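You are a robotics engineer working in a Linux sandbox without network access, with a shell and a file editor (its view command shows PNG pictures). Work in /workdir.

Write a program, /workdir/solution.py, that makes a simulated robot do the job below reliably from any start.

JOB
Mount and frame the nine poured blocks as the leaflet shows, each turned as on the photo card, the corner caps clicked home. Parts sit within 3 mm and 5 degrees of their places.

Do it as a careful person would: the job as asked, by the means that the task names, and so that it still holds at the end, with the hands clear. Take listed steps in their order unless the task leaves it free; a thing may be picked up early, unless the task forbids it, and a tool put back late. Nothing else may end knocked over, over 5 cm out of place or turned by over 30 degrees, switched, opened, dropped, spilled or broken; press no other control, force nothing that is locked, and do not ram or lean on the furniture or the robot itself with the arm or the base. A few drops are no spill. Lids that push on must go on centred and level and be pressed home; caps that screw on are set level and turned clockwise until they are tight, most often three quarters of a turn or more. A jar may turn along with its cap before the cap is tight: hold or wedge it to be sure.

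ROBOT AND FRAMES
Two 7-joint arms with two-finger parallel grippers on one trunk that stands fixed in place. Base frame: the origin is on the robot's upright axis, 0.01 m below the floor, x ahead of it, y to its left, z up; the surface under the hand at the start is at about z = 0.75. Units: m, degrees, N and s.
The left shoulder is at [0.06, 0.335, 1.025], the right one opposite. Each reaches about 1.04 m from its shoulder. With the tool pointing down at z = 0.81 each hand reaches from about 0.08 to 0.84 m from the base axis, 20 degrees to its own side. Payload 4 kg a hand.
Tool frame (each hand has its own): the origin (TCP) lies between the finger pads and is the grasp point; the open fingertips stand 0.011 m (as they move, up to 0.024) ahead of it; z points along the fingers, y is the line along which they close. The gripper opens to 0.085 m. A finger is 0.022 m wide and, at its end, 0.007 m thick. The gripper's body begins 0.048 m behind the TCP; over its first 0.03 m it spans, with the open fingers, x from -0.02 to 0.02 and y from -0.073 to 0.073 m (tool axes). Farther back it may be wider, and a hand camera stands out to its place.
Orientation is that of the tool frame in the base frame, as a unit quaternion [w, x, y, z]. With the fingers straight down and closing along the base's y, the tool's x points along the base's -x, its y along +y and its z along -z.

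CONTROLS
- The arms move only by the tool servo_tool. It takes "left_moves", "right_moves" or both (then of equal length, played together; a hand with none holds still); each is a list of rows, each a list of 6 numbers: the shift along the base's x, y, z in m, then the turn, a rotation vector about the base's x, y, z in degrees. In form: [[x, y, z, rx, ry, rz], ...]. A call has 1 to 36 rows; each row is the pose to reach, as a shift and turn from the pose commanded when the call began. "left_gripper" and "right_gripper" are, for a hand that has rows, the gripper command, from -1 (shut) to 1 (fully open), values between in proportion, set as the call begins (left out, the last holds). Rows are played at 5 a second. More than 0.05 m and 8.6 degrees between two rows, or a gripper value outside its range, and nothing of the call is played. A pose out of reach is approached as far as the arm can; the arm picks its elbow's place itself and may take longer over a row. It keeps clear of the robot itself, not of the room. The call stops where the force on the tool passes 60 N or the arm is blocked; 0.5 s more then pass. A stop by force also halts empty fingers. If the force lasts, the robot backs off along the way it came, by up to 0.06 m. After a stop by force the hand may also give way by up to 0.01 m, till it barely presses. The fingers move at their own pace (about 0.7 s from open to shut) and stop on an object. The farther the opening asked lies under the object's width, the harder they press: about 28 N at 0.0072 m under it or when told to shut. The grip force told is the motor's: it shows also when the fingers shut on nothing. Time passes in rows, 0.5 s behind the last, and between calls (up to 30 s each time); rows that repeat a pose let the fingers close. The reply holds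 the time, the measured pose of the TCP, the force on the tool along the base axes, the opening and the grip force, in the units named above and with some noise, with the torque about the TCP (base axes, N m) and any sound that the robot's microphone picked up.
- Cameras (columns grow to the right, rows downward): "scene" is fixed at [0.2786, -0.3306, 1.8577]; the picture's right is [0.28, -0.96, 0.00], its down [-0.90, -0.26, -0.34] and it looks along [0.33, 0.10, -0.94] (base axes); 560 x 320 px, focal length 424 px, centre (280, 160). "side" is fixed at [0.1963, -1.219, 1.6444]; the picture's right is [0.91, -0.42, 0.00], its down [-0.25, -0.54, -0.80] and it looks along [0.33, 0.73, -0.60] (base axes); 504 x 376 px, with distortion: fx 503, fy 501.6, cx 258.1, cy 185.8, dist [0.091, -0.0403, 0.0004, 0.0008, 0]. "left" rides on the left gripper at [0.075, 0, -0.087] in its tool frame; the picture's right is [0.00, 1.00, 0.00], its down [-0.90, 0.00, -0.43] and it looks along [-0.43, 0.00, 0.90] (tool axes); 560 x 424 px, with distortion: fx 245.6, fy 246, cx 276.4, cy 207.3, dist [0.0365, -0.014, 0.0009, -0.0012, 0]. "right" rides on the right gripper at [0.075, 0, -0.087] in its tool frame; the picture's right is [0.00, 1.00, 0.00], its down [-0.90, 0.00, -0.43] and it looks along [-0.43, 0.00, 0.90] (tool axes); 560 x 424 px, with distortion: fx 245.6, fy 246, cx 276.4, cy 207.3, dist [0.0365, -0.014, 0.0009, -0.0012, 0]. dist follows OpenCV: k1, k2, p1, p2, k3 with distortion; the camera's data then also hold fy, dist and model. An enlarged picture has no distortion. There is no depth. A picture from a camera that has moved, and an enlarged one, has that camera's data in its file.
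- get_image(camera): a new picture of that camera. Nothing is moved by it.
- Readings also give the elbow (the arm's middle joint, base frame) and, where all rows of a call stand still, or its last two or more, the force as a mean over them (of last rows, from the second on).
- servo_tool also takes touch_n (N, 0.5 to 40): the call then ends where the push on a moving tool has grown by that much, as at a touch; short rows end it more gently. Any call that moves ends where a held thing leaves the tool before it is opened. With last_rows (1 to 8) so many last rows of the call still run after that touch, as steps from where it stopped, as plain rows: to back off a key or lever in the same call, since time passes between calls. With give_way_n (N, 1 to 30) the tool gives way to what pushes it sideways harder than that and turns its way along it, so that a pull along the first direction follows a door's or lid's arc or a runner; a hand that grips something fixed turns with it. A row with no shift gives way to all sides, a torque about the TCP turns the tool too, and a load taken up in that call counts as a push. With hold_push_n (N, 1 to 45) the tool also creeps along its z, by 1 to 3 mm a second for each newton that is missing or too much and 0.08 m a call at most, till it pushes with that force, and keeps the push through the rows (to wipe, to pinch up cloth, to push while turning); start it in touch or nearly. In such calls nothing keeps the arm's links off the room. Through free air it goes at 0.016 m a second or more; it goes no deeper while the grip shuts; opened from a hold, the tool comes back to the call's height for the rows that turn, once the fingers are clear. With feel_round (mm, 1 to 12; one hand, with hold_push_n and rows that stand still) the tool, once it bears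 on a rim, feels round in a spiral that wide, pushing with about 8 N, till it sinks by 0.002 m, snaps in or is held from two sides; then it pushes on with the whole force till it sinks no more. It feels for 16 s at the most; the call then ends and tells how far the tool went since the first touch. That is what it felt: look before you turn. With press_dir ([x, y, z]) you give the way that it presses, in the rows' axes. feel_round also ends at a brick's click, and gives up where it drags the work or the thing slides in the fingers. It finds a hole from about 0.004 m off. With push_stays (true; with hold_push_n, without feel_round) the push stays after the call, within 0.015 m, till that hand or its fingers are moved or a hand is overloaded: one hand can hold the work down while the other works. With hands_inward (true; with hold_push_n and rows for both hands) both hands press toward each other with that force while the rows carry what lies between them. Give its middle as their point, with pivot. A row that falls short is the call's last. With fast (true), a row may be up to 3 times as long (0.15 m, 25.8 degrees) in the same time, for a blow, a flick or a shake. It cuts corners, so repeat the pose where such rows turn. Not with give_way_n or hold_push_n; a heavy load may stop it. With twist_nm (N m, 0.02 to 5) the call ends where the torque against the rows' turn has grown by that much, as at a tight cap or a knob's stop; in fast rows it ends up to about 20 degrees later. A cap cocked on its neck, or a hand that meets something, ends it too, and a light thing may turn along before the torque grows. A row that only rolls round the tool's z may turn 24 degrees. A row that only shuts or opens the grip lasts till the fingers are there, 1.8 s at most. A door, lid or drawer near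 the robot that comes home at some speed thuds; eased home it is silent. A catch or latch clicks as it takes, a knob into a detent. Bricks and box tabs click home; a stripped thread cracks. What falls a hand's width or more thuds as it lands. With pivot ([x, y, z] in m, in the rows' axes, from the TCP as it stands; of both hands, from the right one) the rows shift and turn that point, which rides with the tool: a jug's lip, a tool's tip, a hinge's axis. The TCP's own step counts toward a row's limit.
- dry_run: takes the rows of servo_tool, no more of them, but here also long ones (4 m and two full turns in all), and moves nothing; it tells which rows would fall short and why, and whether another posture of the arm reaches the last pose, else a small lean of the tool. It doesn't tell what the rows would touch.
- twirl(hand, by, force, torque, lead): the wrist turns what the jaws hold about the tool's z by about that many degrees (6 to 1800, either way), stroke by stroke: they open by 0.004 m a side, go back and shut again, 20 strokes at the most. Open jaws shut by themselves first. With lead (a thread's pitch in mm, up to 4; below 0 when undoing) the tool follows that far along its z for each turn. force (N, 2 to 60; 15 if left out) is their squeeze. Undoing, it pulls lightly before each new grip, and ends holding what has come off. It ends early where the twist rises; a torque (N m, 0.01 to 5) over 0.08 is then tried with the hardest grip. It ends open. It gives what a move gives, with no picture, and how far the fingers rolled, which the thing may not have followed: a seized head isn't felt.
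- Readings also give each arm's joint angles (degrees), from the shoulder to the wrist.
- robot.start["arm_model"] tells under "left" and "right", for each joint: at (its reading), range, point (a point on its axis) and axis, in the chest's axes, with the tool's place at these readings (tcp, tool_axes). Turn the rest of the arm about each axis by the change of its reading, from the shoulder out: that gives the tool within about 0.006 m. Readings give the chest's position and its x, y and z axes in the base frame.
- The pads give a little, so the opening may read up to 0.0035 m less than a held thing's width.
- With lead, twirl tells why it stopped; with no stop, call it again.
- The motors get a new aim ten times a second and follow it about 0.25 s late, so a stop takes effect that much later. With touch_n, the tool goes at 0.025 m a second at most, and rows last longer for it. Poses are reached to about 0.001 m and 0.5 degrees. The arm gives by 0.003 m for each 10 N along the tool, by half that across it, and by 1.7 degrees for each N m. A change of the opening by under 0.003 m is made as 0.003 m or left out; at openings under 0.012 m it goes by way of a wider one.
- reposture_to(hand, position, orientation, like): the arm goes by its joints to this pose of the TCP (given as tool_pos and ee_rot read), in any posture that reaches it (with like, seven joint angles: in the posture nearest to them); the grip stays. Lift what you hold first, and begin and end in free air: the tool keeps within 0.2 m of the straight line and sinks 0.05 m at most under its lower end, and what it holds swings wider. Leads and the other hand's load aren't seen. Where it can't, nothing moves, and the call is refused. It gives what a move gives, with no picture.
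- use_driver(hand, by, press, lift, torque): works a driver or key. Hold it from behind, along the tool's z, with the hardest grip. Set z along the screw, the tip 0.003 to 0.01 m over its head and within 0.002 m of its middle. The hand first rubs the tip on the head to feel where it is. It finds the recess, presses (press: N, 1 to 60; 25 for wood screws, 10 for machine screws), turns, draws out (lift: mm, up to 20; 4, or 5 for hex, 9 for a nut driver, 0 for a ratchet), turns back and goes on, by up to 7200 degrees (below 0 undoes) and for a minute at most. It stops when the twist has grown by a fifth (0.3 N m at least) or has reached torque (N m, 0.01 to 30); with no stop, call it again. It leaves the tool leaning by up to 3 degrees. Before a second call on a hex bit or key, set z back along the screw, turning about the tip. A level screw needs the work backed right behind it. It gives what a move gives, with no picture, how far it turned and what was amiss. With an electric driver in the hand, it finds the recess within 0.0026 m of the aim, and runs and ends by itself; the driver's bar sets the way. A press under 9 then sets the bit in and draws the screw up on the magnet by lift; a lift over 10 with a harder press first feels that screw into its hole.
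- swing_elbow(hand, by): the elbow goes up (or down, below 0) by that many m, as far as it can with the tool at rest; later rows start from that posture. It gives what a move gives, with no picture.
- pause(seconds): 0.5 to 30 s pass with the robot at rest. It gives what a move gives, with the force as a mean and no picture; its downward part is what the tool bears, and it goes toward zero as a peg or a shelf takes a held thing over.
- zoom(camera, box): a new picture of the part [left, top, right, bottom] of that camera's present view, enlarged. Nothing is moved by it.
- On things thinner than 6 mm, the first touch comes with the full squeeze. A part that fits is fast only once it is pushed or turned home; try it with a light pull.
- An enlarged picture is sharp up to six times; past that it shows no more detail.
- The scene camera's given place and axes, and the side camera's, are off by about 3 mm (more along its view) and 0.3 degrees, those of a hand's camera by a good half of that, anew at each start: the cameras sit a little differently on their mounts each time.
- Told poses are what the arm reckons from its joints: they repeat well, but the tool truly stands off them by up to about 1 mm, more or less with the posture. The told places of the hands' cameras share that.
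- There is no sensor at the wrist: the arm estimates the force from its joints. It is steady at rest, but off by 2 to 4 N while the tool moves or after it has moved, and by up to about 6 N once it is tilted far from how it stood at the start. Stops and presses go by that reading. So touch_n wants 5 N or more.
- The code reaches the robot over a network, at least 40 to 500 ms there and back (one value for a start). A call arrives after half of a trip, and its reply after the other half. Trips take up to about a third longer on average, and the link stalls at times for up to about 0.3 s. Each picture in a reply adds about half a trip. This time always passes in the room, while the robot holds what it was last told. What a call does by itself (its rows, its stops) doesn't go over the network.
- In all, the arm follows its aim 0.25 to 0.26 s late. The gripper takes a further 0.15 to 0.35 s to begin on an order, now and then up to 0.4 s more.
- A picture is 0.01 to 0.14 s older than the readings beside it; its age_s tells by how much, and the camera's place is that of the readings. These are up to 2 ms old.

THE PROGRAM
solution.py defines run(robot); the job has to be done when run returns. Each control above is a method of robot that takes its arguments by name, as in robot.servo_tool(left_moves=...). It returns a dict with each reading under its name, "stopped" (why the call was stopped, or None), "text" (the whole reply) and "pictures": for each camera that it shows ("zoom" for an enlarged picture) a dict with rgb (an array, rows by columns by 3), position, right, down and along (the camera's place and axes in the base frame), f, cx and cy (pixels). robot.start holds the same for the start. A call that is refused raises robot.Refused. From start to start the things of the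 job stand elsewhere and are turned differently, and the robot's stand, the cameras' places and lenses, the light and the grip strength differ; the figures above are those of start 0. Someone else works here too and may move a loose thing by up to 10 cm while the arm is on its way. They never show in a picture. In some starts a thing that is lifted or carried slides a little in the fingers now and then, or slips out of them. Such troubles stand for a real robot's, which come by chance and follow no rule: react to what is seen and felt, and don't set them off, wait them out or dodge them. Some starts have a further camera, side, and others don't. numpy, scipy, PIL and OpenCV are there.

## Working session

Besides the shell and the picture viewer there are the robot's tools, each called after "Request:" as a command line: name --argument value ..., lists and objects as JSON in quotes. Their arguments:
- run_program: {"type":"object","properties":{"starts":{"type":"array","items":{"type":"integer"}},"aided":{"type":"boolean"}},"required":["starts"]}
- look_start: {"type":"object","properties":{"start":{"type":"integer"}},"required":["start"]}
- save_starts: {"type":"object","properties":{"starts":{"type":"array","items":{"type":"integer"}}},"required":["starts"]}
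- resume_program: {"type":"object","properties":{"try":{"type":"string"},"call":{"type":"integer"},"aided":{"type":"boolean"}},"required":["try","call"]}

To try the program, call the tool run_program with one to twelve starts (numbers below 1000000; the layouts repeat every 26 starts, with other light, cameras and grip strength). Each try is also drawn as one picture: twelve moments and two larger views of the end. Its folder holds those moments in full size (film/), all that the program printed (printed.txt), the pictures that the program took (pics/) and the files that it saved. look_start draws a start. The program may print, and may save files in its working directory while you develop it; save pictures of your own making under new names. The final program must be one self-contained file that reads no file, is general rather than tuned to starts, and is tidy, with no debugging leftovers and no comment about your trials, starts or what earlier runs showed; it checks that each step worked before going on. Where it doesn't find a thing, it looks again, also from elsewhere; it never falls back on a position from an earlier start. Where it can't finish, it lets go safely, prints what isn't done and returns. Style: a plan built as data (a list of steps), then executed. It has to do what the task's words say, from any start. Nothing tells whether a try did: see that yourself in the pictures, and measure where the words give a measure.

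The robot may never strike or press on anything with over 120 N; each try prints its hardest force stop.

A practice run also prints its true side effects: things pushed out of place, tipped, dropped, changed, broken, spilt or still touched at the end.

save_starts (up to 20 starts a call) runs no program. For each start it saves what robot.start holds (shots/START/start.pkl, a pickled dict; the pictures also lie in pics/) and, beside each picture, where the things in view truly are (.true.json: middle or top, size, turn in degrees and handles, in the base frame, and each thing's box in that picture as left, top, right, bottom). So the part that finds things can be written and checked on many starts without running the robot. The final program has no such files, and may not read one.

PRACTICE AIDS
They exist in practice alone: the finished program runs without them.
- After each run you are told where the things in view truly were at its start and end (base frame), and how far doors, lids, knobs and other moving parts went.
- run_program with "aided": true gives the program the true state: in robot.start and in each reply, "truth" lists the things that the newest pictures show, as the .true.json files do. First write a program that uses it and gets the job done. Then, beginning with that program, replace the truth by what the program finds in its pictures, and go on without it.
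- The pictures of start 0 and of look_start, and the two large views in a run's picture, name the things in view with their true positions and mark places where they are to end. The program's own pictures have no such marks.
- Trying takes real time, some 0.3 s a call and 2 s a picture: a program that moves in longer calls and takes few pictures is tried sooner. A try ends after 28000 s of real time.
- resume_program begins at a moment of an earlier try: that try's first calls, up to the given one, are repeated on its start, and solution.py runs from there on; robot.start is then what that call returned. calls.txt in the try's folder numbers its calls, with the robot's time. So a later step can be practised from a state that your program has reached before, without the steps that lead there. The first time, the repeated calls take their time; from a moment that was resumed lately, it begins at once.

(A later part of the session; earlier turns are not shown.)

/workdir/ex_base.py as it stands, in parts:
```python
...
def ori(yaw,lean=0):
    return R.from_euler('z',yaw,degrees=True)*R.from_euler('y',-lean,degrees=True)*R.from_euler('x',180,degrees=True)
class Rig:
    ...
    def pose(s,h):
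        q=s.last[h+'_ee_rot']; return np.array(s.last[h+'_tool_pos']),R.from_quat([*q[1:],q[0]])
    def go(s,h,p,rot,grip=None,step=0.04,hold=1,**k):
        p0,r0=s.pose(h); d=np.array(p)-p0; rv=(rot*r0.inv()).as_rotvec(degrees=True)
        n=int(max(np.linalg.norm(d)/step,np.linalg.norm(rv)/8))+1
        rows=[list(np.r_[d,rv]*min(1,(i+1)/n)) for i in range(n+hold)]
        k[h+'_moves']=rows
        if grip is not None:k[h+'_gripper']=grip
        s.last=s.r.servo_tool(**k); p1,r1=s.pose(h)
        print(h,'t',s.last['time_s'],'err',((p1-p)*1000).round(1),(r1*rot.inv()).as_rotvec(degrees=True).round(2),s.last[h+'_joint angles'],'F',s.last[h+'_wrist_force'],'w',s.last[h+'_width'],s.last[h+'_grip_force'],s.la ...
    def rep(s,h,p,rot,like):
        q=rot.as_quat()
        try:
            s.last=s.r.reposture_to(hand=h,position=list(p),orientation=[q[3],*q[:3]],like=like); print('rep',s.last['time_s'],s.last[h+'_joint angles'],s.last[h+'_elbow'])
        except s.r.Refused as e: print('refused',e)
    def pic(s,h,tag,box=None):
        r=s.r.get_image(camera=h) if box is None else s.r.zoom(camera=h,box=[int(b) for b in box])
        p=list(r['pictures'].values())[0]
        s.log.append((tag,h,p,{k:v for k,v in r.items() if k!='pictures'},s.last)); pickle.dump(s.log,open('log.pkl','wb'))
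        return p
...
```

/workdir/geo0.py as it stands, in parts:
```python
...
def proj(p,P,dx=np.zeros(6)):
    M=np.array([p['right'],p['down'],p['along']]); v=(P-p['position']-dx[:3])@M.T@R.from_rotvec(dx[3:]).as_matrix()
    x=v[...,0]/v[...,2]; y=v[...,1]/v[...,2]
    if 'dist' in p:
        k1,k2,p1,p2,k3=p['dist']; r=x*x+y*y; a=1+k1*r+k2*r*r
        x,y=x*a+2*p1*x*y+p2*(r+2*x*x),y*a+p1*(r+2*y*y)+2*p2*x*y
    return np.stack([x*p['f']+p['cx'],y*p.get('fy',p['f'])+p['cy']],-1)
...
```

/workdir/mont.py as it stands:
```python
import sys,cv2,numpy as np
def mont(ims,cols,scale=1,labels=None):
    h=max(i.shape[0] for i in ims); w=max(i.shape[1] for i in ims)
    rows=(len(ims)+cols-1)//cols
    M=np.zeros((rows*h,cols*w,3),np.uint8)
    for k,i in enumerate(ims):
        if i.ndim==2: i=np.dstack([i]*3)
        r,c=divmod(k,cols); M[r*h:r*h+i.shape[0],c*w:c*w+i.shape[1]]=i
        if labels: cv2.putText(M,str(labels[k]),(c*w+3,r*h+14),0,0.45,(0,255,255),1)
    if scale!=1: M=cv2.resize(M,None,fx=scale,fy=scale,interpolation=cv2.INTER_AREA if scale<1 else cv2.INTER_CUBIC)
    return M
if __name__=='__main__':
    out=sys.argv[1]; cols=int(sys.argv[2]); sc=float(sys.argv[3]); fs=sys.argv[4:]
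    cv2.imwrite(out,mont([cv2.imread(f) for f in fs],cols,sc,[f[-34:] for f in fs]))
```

View /tmp/m.png

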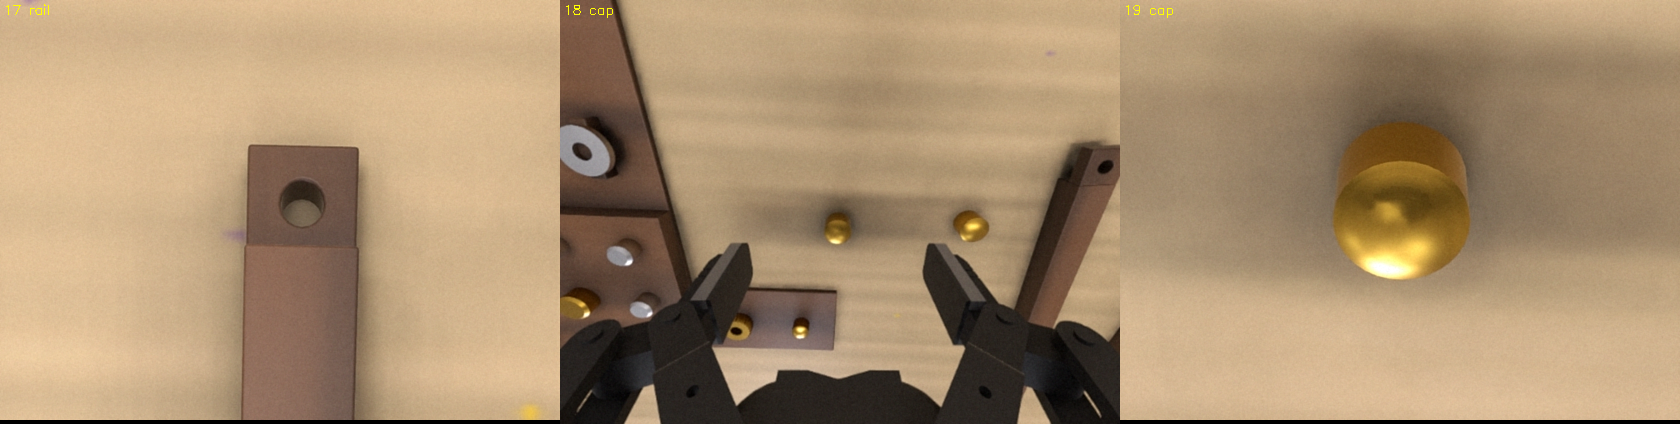

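```bash
cd /workdir; cat > geo1.py <<'E'
from geo0 import *
def model(q,cam):
    x,y,z,yaw,px,py,w,d,A,Bw=q[:10]
    rot=R.from_euler('z',yaw).as_matrix(); c=(cam-[x,y,z])@rot
    P=[];N=[]
    def rect(cx,cy,hx,hy,s,n):
        for nx,ny in((1,0),(-1,0),(0,1),(0,-1)):
            for t in np.linspace(-.8,.8,n):
                p=np.array([cx+hx*(nx+t*abs(ny)),cy+hy*(ny+t*abs(nx)),0]); nn=np.array([nx,ny,0])*s
                if (c-p)@nn>0:p[2]=-d
                P.append(p);N.append(nn)
    for i in(-1,0,1):
        for j in(-1,0,1): rect(i*px,j*py,w/2,w/2,-1,5)
    rect(0,0,A/2,Bw/2,1,15)
    return np.array(P)@rot.T+[x,y,z],np.array(N)@rot.T
q=np.r_[0.659,-0.142,0.749,-0.035,0.063,0.060,0.047,0.003,0.254,0.234,np.zeros(6),0]
views=[1,3,4,5,6,7,8,9,10]
def pr(q,i,P):
    p=L[i][2]; M=np.array([p['right'],p['down'],p['along']])
    return proj(p,P,np.r_[q[10:13]@M+q[17+3*views.index(i):20+3*views.index(i)],q[13:16]])-0.5
q=np.r_[q,np.zeros(3*len(views))]
for reach in(.005,.002,.001):
    obs=[]
    for i in views:
        p=L[i][2];g=gaussian_filter(p['rgb'][...,0].astype(float),0.7)
        P,N=model(q,p['position']);u=pr(q,i,P);t=pr(q,i,P+1e-4*np.cross([0,0,1],N))-u;o=pr(q,i,P+1e-4*N)-u
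        n=np.c_[t[:,1],-t[:,0]];n/=np.linalg.norm(n,axis=1)[:,None];n*=np.sign((n*o).sum(1))[:,None]
        r=max(3,reach*np.median(np.linalg.norm(o,axis=1))*1e4);s=np.arange(-r,r,.25)
        S=u[:,None]+s[:,None]*n[:,None];v=map_coordinates(g,[S[...,1],S[...,0]],order=1,cval=np.nan)
        d=gaussian_filter(v,(0,3),order=(0,1));ok=np.isfinite(d).all(1);d[~ok]=0;k=d.argmax(1);ok&=(d.max(1)>2)&(k>0)&(k<len(s)-1)
        obs.append((i,ok,u+s[k][:,None]*n,n))
    def res(q):
        return np.concatenate([(((pr(q,i,model(q,L[i][2]['position'])[0])-e)*n).sum(1)+q[16])[ok] for i,ok,e,n in obs]+[q[17:]/0.002])
    q=least_squares(res,q,loss='cauchy',f_scale=.4,x_scale=1e-3,max_nfev=25).x
    print((q*1000).round(2),np.median(abs(res(q))))
np.save('/tmp/q.npy',q)
E
time python3 geo1.py; python3 - <<'E'
import cv2,numpy as np
from mont import mont
ims=[cv2.resize(cv2.imread(f'/workdir/shots/{s}/pics/000_right.png')[235:265,170:200],None,fx=8,fy=8,interpolation=0) for s in range(12)]
import pickle
L=pickle.load(open('runs/004_start9/log.pkl','rb'))
cv2.imwrite('/tmp/m.png',np.vstack([mont(ims,6),mont([cv2.resize(L[10][2]['rgb'][220:370,200:380,::-1],None,fx=4,fy=4),cv2.resize(L[17][2]['rgb'][130:280,220:400,::-1],None,fx=4,fy=4)],2)]))
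E
```

```text
[ 6.6042e+02 -1.4132e+02  7.4872e+02 -3.6500e+01  6.1660e+01  6.1990e+01
  4.6190e+01  2.9900e+00  2.5409e+02  2.3446e+02 -9.3000e-01 -2.0000e-02
 -3.6000e-01  8.0000e-02  1.2300e+00 -1.3300e+00  2.0000e-02  7.0000e-02
 -7.0000e-02 -5.1000e-01  2.0000e-02  2.4000e-01 -2.7000e-01 -8.0000e-02
 -5.0000e-02  4.5000e-01 -0.0000e+00 -1.3000e-01  3.1000e-01 -0.0000e+00
 -1.5000e-01  3.0000e-01 -3.0000e-02 -2.0000e-02 -5.0000e-02 -1.2200e+00
 -1.0000e-01 -5.0000e-02  2.0000e-02  1.1000e-01  1.0000e-02 -1.0000e-02
 -3.6000e-01  4.0000e-02] 0.12904820251529203
[ 6.6098e+02 -1.4111e+02  7.4368e+02 -3.6010e+01  6.1160e+01  6.2070e+01
  4.6240e+01  2.9600e+00  2.5635e+02  2.3478e+02 -1.6300e+00 -1.8000e-01
  4.1800e+00  3.1000e-01  4.0100e+00 -1.7100e+00  3.2160e+01 -0.0000e+00
 -4.0000e-02 -3.8000e-01  1.9000e-01  6.2000e-01  4.2000e-01 -1.9000e-01
  1.9000e-01  2.3000e-01  0.0000e+00  9.0000e-02  1.7000e-01  0.0000e+00
  3.0000e-02  3.1000e-01  1.2000e-01 -0.0000e+00 -1.8000e-01 -0.0000e+00
 -1.2000e-01 -3.4000e-01 -1.1000e-01 -1.9000e-01 -2.9000e-01 -1.0000e-02
 -5.0000e-01  4.0000e-02] 0.11354349428365816
[ 6.6179e+02 -1.4083e+02  7.4617e+02 -3.7310e+01  6.2900e+01  6.2230e+01
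  4.6600e+01  2.6800e+00  2.5597e+02  2.3509e+02 -1.8900e+00 -3.0000e-01
  1.0200e+00  5.0000e-01  3.9400e+00 -4.8000e-01  2.9560e+02  0.0000e+00
  4.0000e-02 -1.2000e-01  3.0000e-01  3.7000e-01  2.7000e-01 -3.0000e-01
  2.1000e-01  2.5000e-01  0.0000e+00  1.1000e-01  1.1000e-01  0.0000e+00
  5.0000e-02 -1.2000e-01  5.9000e-01  4.0000e-02 -1.6000e-01 -5.3000e-01
 -6.0000e-02 -2.7000e-01 -1.0000e-02 -3.8000e-01 -0.0000e+00 -1.0000e-02
 -5.4000e-01  5.0000e-02] 0.12272062352801905
real	0m28.823s
user	0m33.065s
sys	0m0.109s
```

View /tmp/m.png

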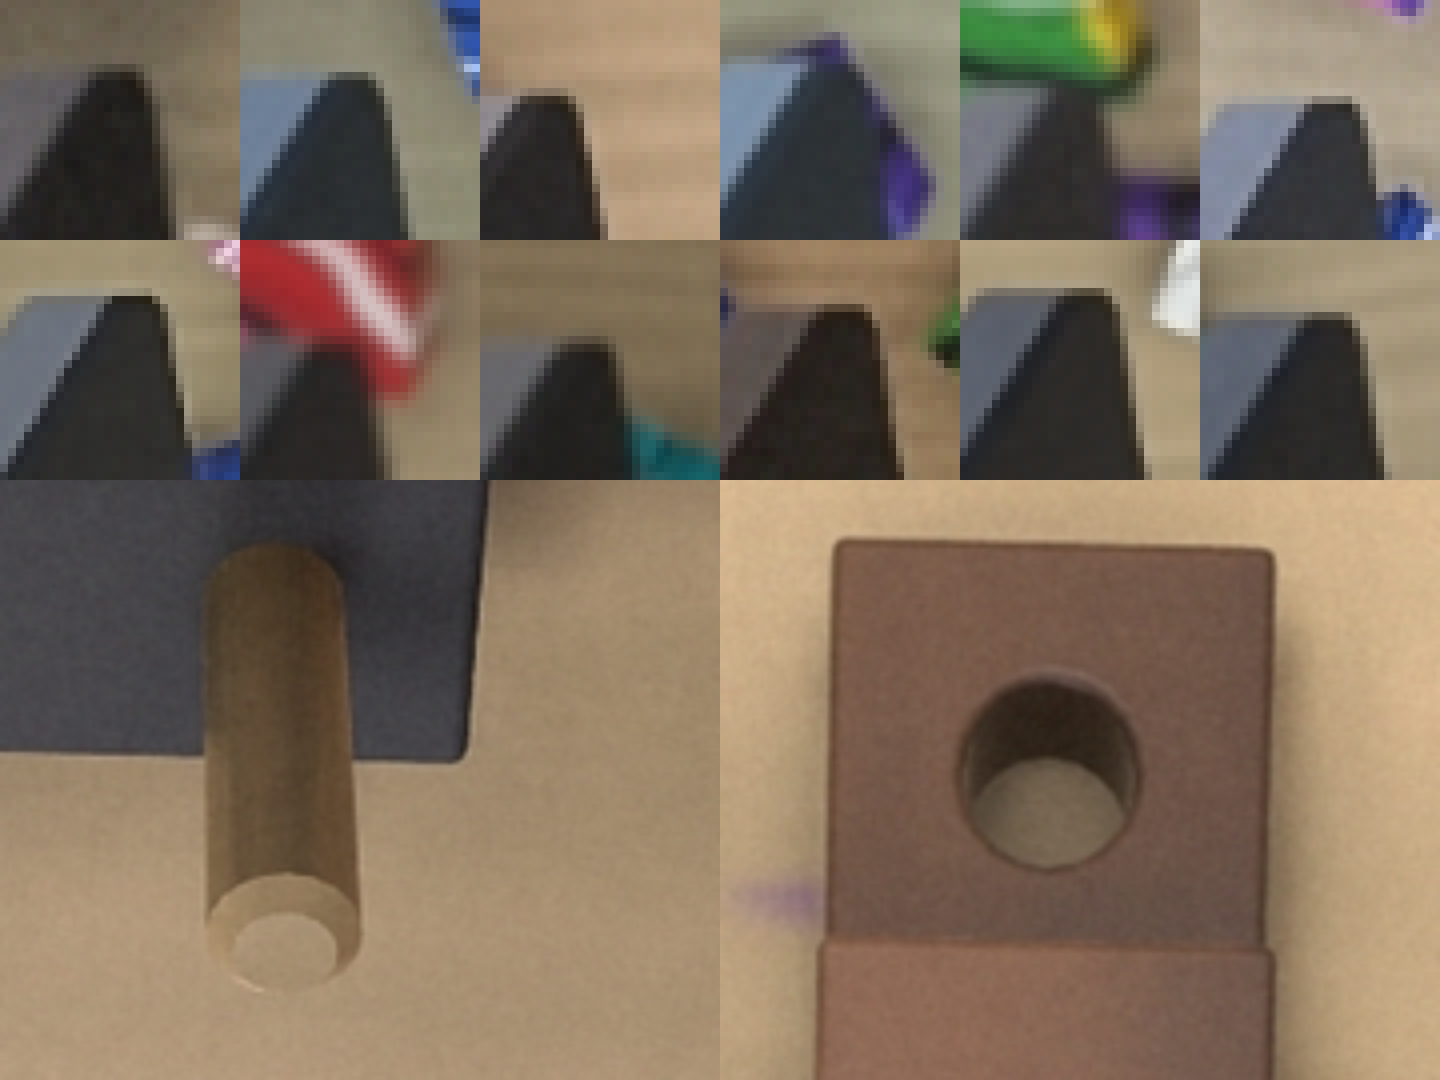

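```bash
cd /workdir; sed -i "s/'truth','pictures','stopped'))/'truth','pictures','stopped','right joints','left joints'))/" ex_base.py; cat ex_base.py > solution.py; cat >> solution.py <<'E'
def run(robot):
    g=Rig(robot); T=robot.start['truth']
    get=lambda n:[t for t in T if n in t['name']]
    B=np.array(get('board')[0]['centre']); z0=get('board')[0]['foot_top_z'][0]
    h='right'
    g.rep('right',[0.5,-0.35,1.0],ori(0),[0,25,0,90,0,70,0])
    def show(tag):
        r=g.last; print(tag,r['time_s'],r[h+'_tool_pos'],r[h+'_ee_rot'],r[h+'_wrist_force'],r[h+'_width'],r['stopped'])
    def wait(n):
        for i in range(n): g.last=robot.pause(seconds=0.5); show('  wait')
    def rel(rows,**k):
        g.last=robot.servo_tool(right_moves=rows,**k); show(str(rows[-1]))
    wait(2)
    g.go(h,[0.45,-0.15,0.80],ori(0,0)); show('go'); wait(5)
    for d in ([.0003,0,0,0,0,0],[.0003,0,0,0,0,0],[-.0003,0,0,0,0,0],[0,.0003,0,0,0,0],[0,0,0,0,0,.3],[0,0,-.02,0,0,0]):
        rel([d]); wait(2)
    for gr in (1,0.06,-0.6,-1):
        rel([[0]*6]*4,right_gripper=gr)
        rel([[0,0,-0.001*(i+1),0,0,0] for i in range(36)],touch_n=6); print(g.last['text'].split('right_elbow')[1][:400]); wait(1)
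        rel([[0,0,0.02,0,0,0]]); wait(1); g.pic(h,'w')
    # hook
    P=B+R.from_euler('z',-2,degrees=True).apply([-0.062,0,0]); 
    g.go(h,[0.45,-0.15,0.82],ori(0,0),grip=-0.5)
    g.go(h,[P[0],P[1],0.82],ori(-2,0))
    g.go(h,[P[0],P[1],z0+0.04],ori(-2,0))
    g.go(h,[P[0],P[1],z0+0.025],ori(-2,0),touch_n=6,step=0.001); show('touch')
    z=g.pose(h)[0][2]
    rel([[0,0,0.002,0,0,0]]); wait(1)
    for i in range(4):
        rel([[-0.005*(i+1),0.00017*(i+1),0,0,0,0] for i in range(5)]); print(g.last['truth'][0])
    rel([[0,0,0.04,0,0,0]]); g.pic(h,'after')
E
```

```text
(no output)
```

Request:
run_program --starts '[9]' --aided true

```text
start 9: the program ran to its end; ended at 98 s after 63 calls; force stops 0; side effects: none; picture: runs/005_start9/film.png
truly, at the start (base frame, m): backing board middle [0.659, -0.142, 0.755], turned -92.0 degrees; purple poured block middle [0.425, -0.317, 0.746], turned 170.0 degrees; pink poured block middle [0.665, -0.38, 0.746], turned -140.0 degrees; red poured block middle [0.584, -0.307, 0.746], turned -70.0 degrees; blue poured block middle [0.685, -0.615, 0.746], turned 122.0 degrees; white poured block middle [0.57, -0.583, 0.746], turned 39.0 degrees; orange poured block middle [0.506, -0.404, 0.746], turned 123.0 degrees; teal poured block middle [0.664, -0.303, 0.746], turned -155.0 degrees; green poured block middle [0.69, -0.506, 0.746], turned -46.0 degrees; yellow poured block middle [0.781, -0.363, 0.746], turned -2.0 degrees; long frame rail middle [0.659, 0.0, 0.744], turned -3.0 degrees; short frame rail middle [0.638, 0.047, 0.744], turned -7.0 degrees; long frame rail middle [0.66, 0.116, 0.744], turned -1.0 degrees; short frame rail middle [0.613, 0.202, 0.744], turned -176.0 degrees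; corner cap middle [0.908, 0.243, 0.743], turned -85.0 degrees; corner cap middle [0.68, 0.339, 0.743], turned -32.0 degrees
truly, at the end (base frame, m): backing board middle [0.585, -0.14, 0.755], turned -92.0 degrees; purple poured block middle [0.425, -0.317, 0.746], turned 170.0 degrees; pink poured block middle [0.665, -0.38, 0.746], turned -140.0 degrees; red poured block middle [0.584, -0.307, 0.746], turned -70.0 degrees; blue poured block middle [0.685, -0.615, 0.746], turned 122.0 degrees; white poured block middle [0.57, -0.583, 0.746], turned 39.0 degrees; orange poured block middle [0.506, -0.404, 0.746], turned 123.0 degrees; teal poured block middle [0.664, -0.303, 0.746], turned -155.0 degrees; green poured block middle [0.69, -0.506, 0.746], turned -46.0 degrees; yellow poured block middle [0.781, -0.363, 0.746], turned -2.0 degrees; long frame rail middle [0.659, 0.0, 0.744], turned -3.0 degrees; short frame rail middle [0.638, 0.047, 0.744], turned -7.0 degrees; long frame rail middle [0.66, 0.116, 0.744], turned -1.0 degrees; short frame rail middle [0.613, 0.202, 0.744], turned -176.0 degrees; corner cap middle [0.908, 0.243, 0.743], turned -85.0 degrees; corner cap middle [0.68, 0.339, 0.743], turned -32.0 degrees
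 0.003] [-3.0, 1.5, -1.1] 0.0 None
  wait 81.0 [0.4497, -0.1497, 0.7806] [0.003, 1.0, 0.004, 0.002] [-2.9, 1.5, -1.2] 0.0 None
right t 82.8 err [ 0.2 -0.2 -0.3] [0.23 0.   0.  ] [23.1, 33.7, -1.8, 107.7, 1.3, 38.5, -25.7] F [-2.8, 1.3, -0.7] w 0.0208 0.0 None {}
right t 84.5 err [0.5 0.2 0.5] [ 0.23 -0.    0.05] [18.8, 47.7, -0.9, 76.8, 0.6, 55.5, -21.8] F [-2.6, 0.5, 0.0] w 0.0208 0.1 None {}
right t 85.7 err [-0.8 -0.3 -0.3] [-0.34  0.01  0.05] [19.3, 51.3, -0.4, 78.5, 0.9, 50.3, -22.2] F [-2.6, 0.6, 1.2] w 0.0208 0.2 None {}
right t 88.6 err [ 0.3  0.2 10. ] [-0.34  0.01  0.05] [19.3, 51.9, -0.4, 78.4, 0.8, 49.8, -22.1] F [-2.7, -0.5, 4.2] w 0.0208 0.0 stopped in row 11 (right hand): the force on the tool changed by as much as was asked; the commanded pose now lies on the row's line, as far along as the tool got {}
touch 88.6 [0.5973, -0.1396, 0.772] [0.003, 1.0, -0.017, 0.0] [-2.7, -0.5, 4.2] 0.0208 stopped in row 11 (right hand): the force on the tool changed by as much as was asked; the commanded pose now lies on the row's line, as far along as the tool got
[0, 0, 0.002, 0, 0, 0] 89.4 [0.5973, -0.1393, 0.774] [0.003, 1.0, -0.017, 0.0] [-2.2, -0.3, 0.7] 0.0208 None
  wait 90.6 [0.5972, -0.1394, 0.7737] [0.003, 1.0, -0.017, 0.0] [-2.3, -0.3, 0.8] 0.0208 None
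[-0.025, 0.0008500000000000001, 0, 0, 0, 0] 92.3 [0.5737, -0.1387, 0.774] [-0.001, 1.0, -0.018, 0.001] [1.9, -1.0, 0.0] 0.0208 None
{'name': 'backing board', 'centre': [0.659, -0.142, 0.755], 'size': [0.234, 0.277, 0.036], 'yaw': -92.0, 'tilt': 0, 'foot_top_z': [0.737, 0.773]}
[-0.025, 0.0008500000000000001, 0, 0, 0, 0] 93.9 [0.5501, -0.1381, 0.7753] [0.0, 1.0, -0.019, 0.003] [1.1, 0.7, 2.5] 0.0208 None
{'name': 'backing board', 'centre': [0.636, -0.142, 0.755], 'size': [0.234, 0.277, 0.036], 'yaw': -92.0, 'tilt': 0, 'foot_top_z': [0.737, 0.773]}
[-0.025, 0.0008500000000000001, 0, 0, 0, 0] 95.6 [0.5253, -0.1374, 0.7756] [-0.001, 1.0, -0.019, 0.004] [2.2, -0.4, 0.6] 0.0208 None
{'name': 'backing board', 'centre': [0.611, -0.14, 0.755], 'size': [0.234, 0.277, 0.036], 'yaw': -92.0, 'tilt': 0, 'foot_top_z': [0.737, 0.773]}
[-0.025, 0.0008500000000000001, 0, 0, 0, 0] 97.3 [0.5004, -0.1366, 0.775] [-0.001, 1.0, -0.019, 0.004] [3.7, -0.2, 0.7] 0.0208 None
{'name': 'backing board', 'centre': [0.586, -0.14, 0.755], 'size': [0.234, 0.277, 0.036], 'yaw': -92.0, 'tilt': 0, 'foot_top_z': [0.737, 0.773]}
[0, 0, 0.04, 0, 0, 0] 98.2 [0.4966, -0.1362, 0.8133] [0.0, 1.0, -0.018, 0.001] [-2.2, 1.8, -0.6] 0.0208 None
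```

```bash
cd /workdir; grep -v -e chest -e 'joints allow' -e '^:' runs/005_start9/printed.txt | head -62| cut -c1-260
```

```text
rep 8.3 [-1.2, 20.3, 2.2, 90.0, -0.9, 69.8, 3.7] [0.206, -0.339, 1.4192]
  wait 9.4 [0.5001, -0.3499, 1.0003] [-0.001, 1.0, 0.0, -0.002] [-2.0, -0.3, -0.1] 0.0851 None
  wait 10.6 [0.5001, -0.3499, 1.0002] [-0.001, 1.0, 0.0, -0.002] [-2.1, -0.2, 0.0] 0.0851 None
right t 13.1 err [-0.7  0.1 -1. ] [-0.34 -0.23  0.  ] [23.9, 36.0, -1.5, 108.7, 2.2, 35.2, -26.8] F [-3.1, 0.0, -0.8] w 0.0851 0.1 None {}
go 13.1 [0.4493, -0.1499, 0.799] [0.003, 1.0, 0.0, 0.002] [-3.1, 0.0, -0.8] 0.0851 None
  wait 14.2 [0.4496, -0.1501, 0.7994] [0.002, 1.0, 0.0, 0.002] [-3.1, 0.0, -0.9] 0.0851 None
  wait 15.4 [0.4496, -0.1502, 0.7993] [0.002, 1.0, 0.0, 0.002] [-3.1, 0.1, -1.0] 0.0851 None
  wait 16.5 [0.4496, -0.1502, 0.7993] [0.002, 1.0, 0.0, 0.002] [-3.1, 0.1, -0.9] 0.0851 None
  wait 17.7 [0.4496, -0.1502, 0.7993] [0.002, 1.0, 0.0, 0.002] [-3.1, 0.2, -0.9] 0.0851 None
  wait 18.9 [0.4496, -0.1502, 0.7993] [0.002, 1.0, 0.0, 0.002] [-3.1, 0.1, -1.0] 0.0851 None
[0.0003, 0, 0, 0, 0, 0] 19.7 [0.4501, -0.1498, 0.7993] [0.003, 1.0, 0.0, 0.002] [-2.9, 0.5, -0.3] 0.0851 None
  wait 20.9 [0.45, -0.1499, 0.7996] [0.002, 1.0, 0.0, 0.002] [-2.6, 0.5, -0.4] 0.0851 None
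  wait 22.0 [0.45, -0.1499, 0.7995] [0.002, 1.0, 0.0, 0.002] [-2.7, 0.5, -0.4] 0.0851 None
[0.0003, 0, 0, 0, 0, 0] 22.9 [0.45, -0.1499, 0.7995] [0.002, 1.0, 0.0, 0.002] [-2.6, 0.4, -0.4] 0.0851 None
  wait 24.1 [0.45, -0.1499, 0.7995] [0.002, 1.0, 0.0, 0.002] [-2.6, 0.4, -0.5] 0.0851 None
  wait 25.2 [0.45, -0.1499, 0.7995] [0.002, 1.0, 0.0, 0.002] [-2.6, 0.5, -0.5] 0.0851 None
[-0.0003, 0, 0, 0, 0, 0] 26.1 [0.45, -0.1499, 0.7995] [0.002, 1.0, 0.0, 0.002] [-2.7, 0.5, -0.4] 0.0851 None
  wait 27.2 [0.45, -0.1499, 0.7995] [0.002, 1.0, 0.0, 0.002] [-2.6, 0.5, -0.4] 0.0851 None
  wait 28.4 [0.45, -0.1499, 0.7995] [0.002, 1.0, 0.0, 0.002] [-2.6, 0.5, -0.4] 0.0851 None
[0, 0.0003, 0, 0, 0, 0] 29.3 [0.45, -0.1499, 0.7995] [0.002, 1.0, 0.0, 0.002] [-2.6, 0.6, -0.5] 0.0851 None
  wait 30.4 [0.45, -0.1499, 0.7995] [0.002, 1.0, 0.0, 0.002] [-2.6, 0.5, -0.5] 0.0851 None
  wait 31.6 [0.45, -0.1499, 0.7995] [0.002, 1.0, 0.0, 0.002] [-2.6, 0.5, -0.5] 0.0851 None
[0, 0, 0, 0, 0, 0.3] 32.5 [0.45, -0.1499, 0.7995] [0.003, 1.0, 0.004, 0.002] [-2.6, 0.1, -0.9] 0.0851 None
  wait 33.6 [0.45, -0.1499, 0.7995] [0.002, 1.0, 0.004, 0.002] [-2.6, 0.1, -0.8] 0.0851 None
  wait 34.8 [0.45, -0.1499, 0.7995] [0.002, 1.0, 0.004, 0.002] [-2.6, 0.1, -0.8] 0.0851 None
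[0, 0, -0.02, 0, 0, 0] 35.7 [0.4505, -0.1495, 0.7797] [0.003, 1.0, 0.004, 0.002] [-2.6, 0.4, 1.1] 0.0851 None
  wait 36.8 [0.4506, -0.1495, 0.7801] [0.002, 1.0, 0.004, 0.002] [-2.6, 0.4, 1.1] 0.0851 None
  wait 38.0 [0.4505, -0.1495, 0.78] [0.002, 1.0, 0.004, 0.002] [-2.6, 0.4, 1.1] 0.0851 None
[0, 0, 0, 0, 0, 0] 39.5 [0.4505, -0.1495, 0.78] [0.002, 1.0, 0.004, 0.002] [-2.7, 0.4, 1.1] 0.0851 None
[0, 0, -0.036000000000000004, 0, 0, 0] 47.5 [0.4502, -0.1493, 0.7478] [0.002, 1.0, 0.004, 0.002] [-2.4, 0.5, 1.4] 0.0851 stopped in row 36 (right hand): the force on the tool changed by as much as was asked; the commanded pose now lies on the row's line, as fa
stopped in row 36 (right hand): the force on the tool changed by as much as was asked; the commanded pose now lies on the row's line, as far along as the tool got
  wait 48.6 [0.4502, -0.1492, 0.7478] [0.002, 1.0, 0.004, 0.002] [-2.6, 0.6, 1.1] 0.0851 None
[0, 0, 0.02, 0, 0, 0] 49.5 [0.4501, -0.1492, 0.7677] [0.002, 1.0, 0.004, 0.003] [-1.5, 0.4, -0.4] 0.0851 None
  wait 50.7 [0.4501, -0.1492, 0.7675] [0.002, 1.0, 0.004, 0.002] [-1.6, 0.2, -0.5] 0.0851 None
[0, 0, 0, 0, 0, 0] 53.0 [0.4501, -0.1492, 0.7675] [0.002, 1.0, 0.004, 0.002] [-1.5, 0.3, -0.6] 0.0451 None
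[0, 0, -0.036000000000000004, 0, 0, 0] 56.2 [0.4498, -0.1491, 0.7588] [0.002, 1.0, 0.004, 0.002] [-2.8, -0.4, 0.6] 0.0451 stopped in row 13 (right hand): the force on the tool changed by as much as was asked; the commanded pose now lies on the row's line, as f
stopped in row 13 (right hand): the force on the tool changed by as much as was asked; the commanded pose now lies on the row's line, as far along as the tool got
  wait 57.4 [0.4504, -0.1502, 0.7588] [0.002, 1.0, 0.004, 0.002] [-2.8, 0.4, -0.1] 0.0451 None
[0, 0, 0.02, 0, 0, 0] 58.3 [0.4504, -0.1498, 0.7788] [0.002, 1.0, 0.003, 0.003] [-1.8, 1.1, -0.9] 0.0451 None
  wait 59.5 [0.4503, -0.1499, 0.7783] [0.003, 1.0, 0.004, 0.002] [-1.8, 1.1, -0.9] 0.0451 None
[0, 0, 0, 0, 0, 0] 61.8 [0.4503, -0.1498, 0.7783] [0.002, 1.0, 0.004, 0.002] [-1.8, 1.1, -0.8] 0.0173 None
[0, 0, -0.036000000000000004, 0, 0, 0] 66.7 [0.4503, -0.1497, 0.761] [0.002, 1.0, 0.004, 0.002] [-1.5, 0.0, 0.3] 0.0173 stopped in row 21 (right hand): the force on the tool changed by as much as was asked; the commanded pose now lies on the row's line, as far
stopped in row 21 (right hand): the force on the tool changed by as much as was asked; the commanded pose now lies on the row's line, as far along as the tool got
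  wait 67.9 [0.4505, -0.1497, 0.761] [0.002, 1.0, 0.004, 0.002] [-1.4, 0.1, -0.2] 0.0173 None
[0, 0, 0.02, 0, 0, 0] 68.7 [0.4501, -0.1497, 0.7809] [0.002, 1.0, 0.003, 0.002] [-0.2, -0.4, -0.4] 0.0173 None
  wait 69.9 [0.4502, -0.1496, 0.7808] [0.003, 1.0, 0.004, 0.002] [-0.2, -0.5, -0.4] 0.0173 None
[0, 0, 0, 0, 0, 0] 72.2 [0.4502, -0.1495, 0.7809] [0.002, 1.0, 0.004, 0.002] [-0.2, -0.5, -0.5] 0.0 None
[0, 0, -0.036000000000000004, 0, 0, 0] 77.8 [0.4499, -0.1495, 0.7608] [0.003, 1.0, 0.004, 0.001] [-1.8, 0.3, 0.2] 0.0 stopped in row 25 (right hand): the force on the tool changed by as much as was asked; the commanded pose now lies on the row's line, as far a
stopped in row 25 (right hand): the force on the tool changed by as much as was asked; the commanded pose now lies on the row's line, as far along as the tool got
  wait 79.0 [0.45, -0.1494, 0.7608] [0.002, 1.0, 0.004, 0.002] [-1.7, 0.5, -0.4] 0.0 None
[0, 0, 0.02, 0, 0, 0] 79.9 [0.4497, -0.1496, 0.7811] [0.002, 1.0, 0.004, 0.003] [-3.0, 1.5, -1.1] 0.0 None
  wait 81.0 [0.4497, -0.1497, 0.7806] [0.003, 1.0, 0.004, 0.002] [-2.9, 1.5, -1.2] 0.0 None
right t 82.8 err [ 0.2 -0.2 -0.3] [0.23 0.   0.  ] [23.1, 33.7, -1.8, 107.7, 1.3, 38.5, -25.7] F [-2.8, 1.3, -0.7] w 0.0208 0.0 None {}
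right t 84.5 err [0.5 0.2 0.5] [ 0.23 -0.    0.05] [18.8, 47.7, -0.9, 76.8, 0.6, 55.5, -21.8] F [-2.6, 0.5, 0.0] w 0.0208 0.1 None {}
right t 85.7 err [-0.8 -0.3 -0.3] [-0.34  0.01  0.05] [19.3, 51.3, -0.4, 78.5, 0.9, 50.3, -22.2] F [-2.6, 0.6, 1.2] w 0.0208 0.2 None {}
right t 88.6 err [ 0.3  0.2 10. ] [-0.34  0.01  0.05] [19.3, 51.9, -0.4, 78.4, 0.8, 49.8, -22.1] F [-2.7, -0.5, 4.2] w 0.0208 0.0 stopped in row 11 (right hand): the force on the tool changed by as much as was asked; the commanded pose now lies on the row's li
touch 88.6 [0.5973, -0.1396, 0.772] [0.003, 1.0, -0.017, 0.0] [-2.7, -0.5, 4.2] 0.0208 stopped in row 11 (right hand): the force on the tool changed by as much as was asked; the commanded pose now lies on the row's line, as far along as the tool got
[0, 0, 0.002, 0, 0, 0] 89.4 [0.5973, -0.1393, 0.774] [0.003, 1.0, -0.017, 0.0] [-2.2, -0.3, 0.7] 0.0208 None
  wait 90.6 [0.5972, -0.1394, 0.7737] [0.003, 1.0, -0.017, 0.0] [-2.3, -0.3, 0.8] 0.0208 None
[-0.025, 0.0008500000000000001, 0, 0, 0, 0] 92.3 [0.5737, -0.1387, 0.774] [-0.001, 1.0, -0.018, 0.001] [1.9, -1.0, 0.0] 0.0208 None
{'name': 'backing board', 'centre': [0.659, -0.142, 0.755], 'size': [0.234, 0.277, 0.036], 'yaw': -92.0, 'tilt': 0, 'foot_top_z': [0.737, 0.773]}
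[-0.025, 0.0008500000000000001, 0, 0, 0, 0] 93.9 [0.5501, -0.1381, 0.7753] [0.0, 1.0, -0.019, 0.003] [1.1, 0.7, 2.5] 0.0208 None
```

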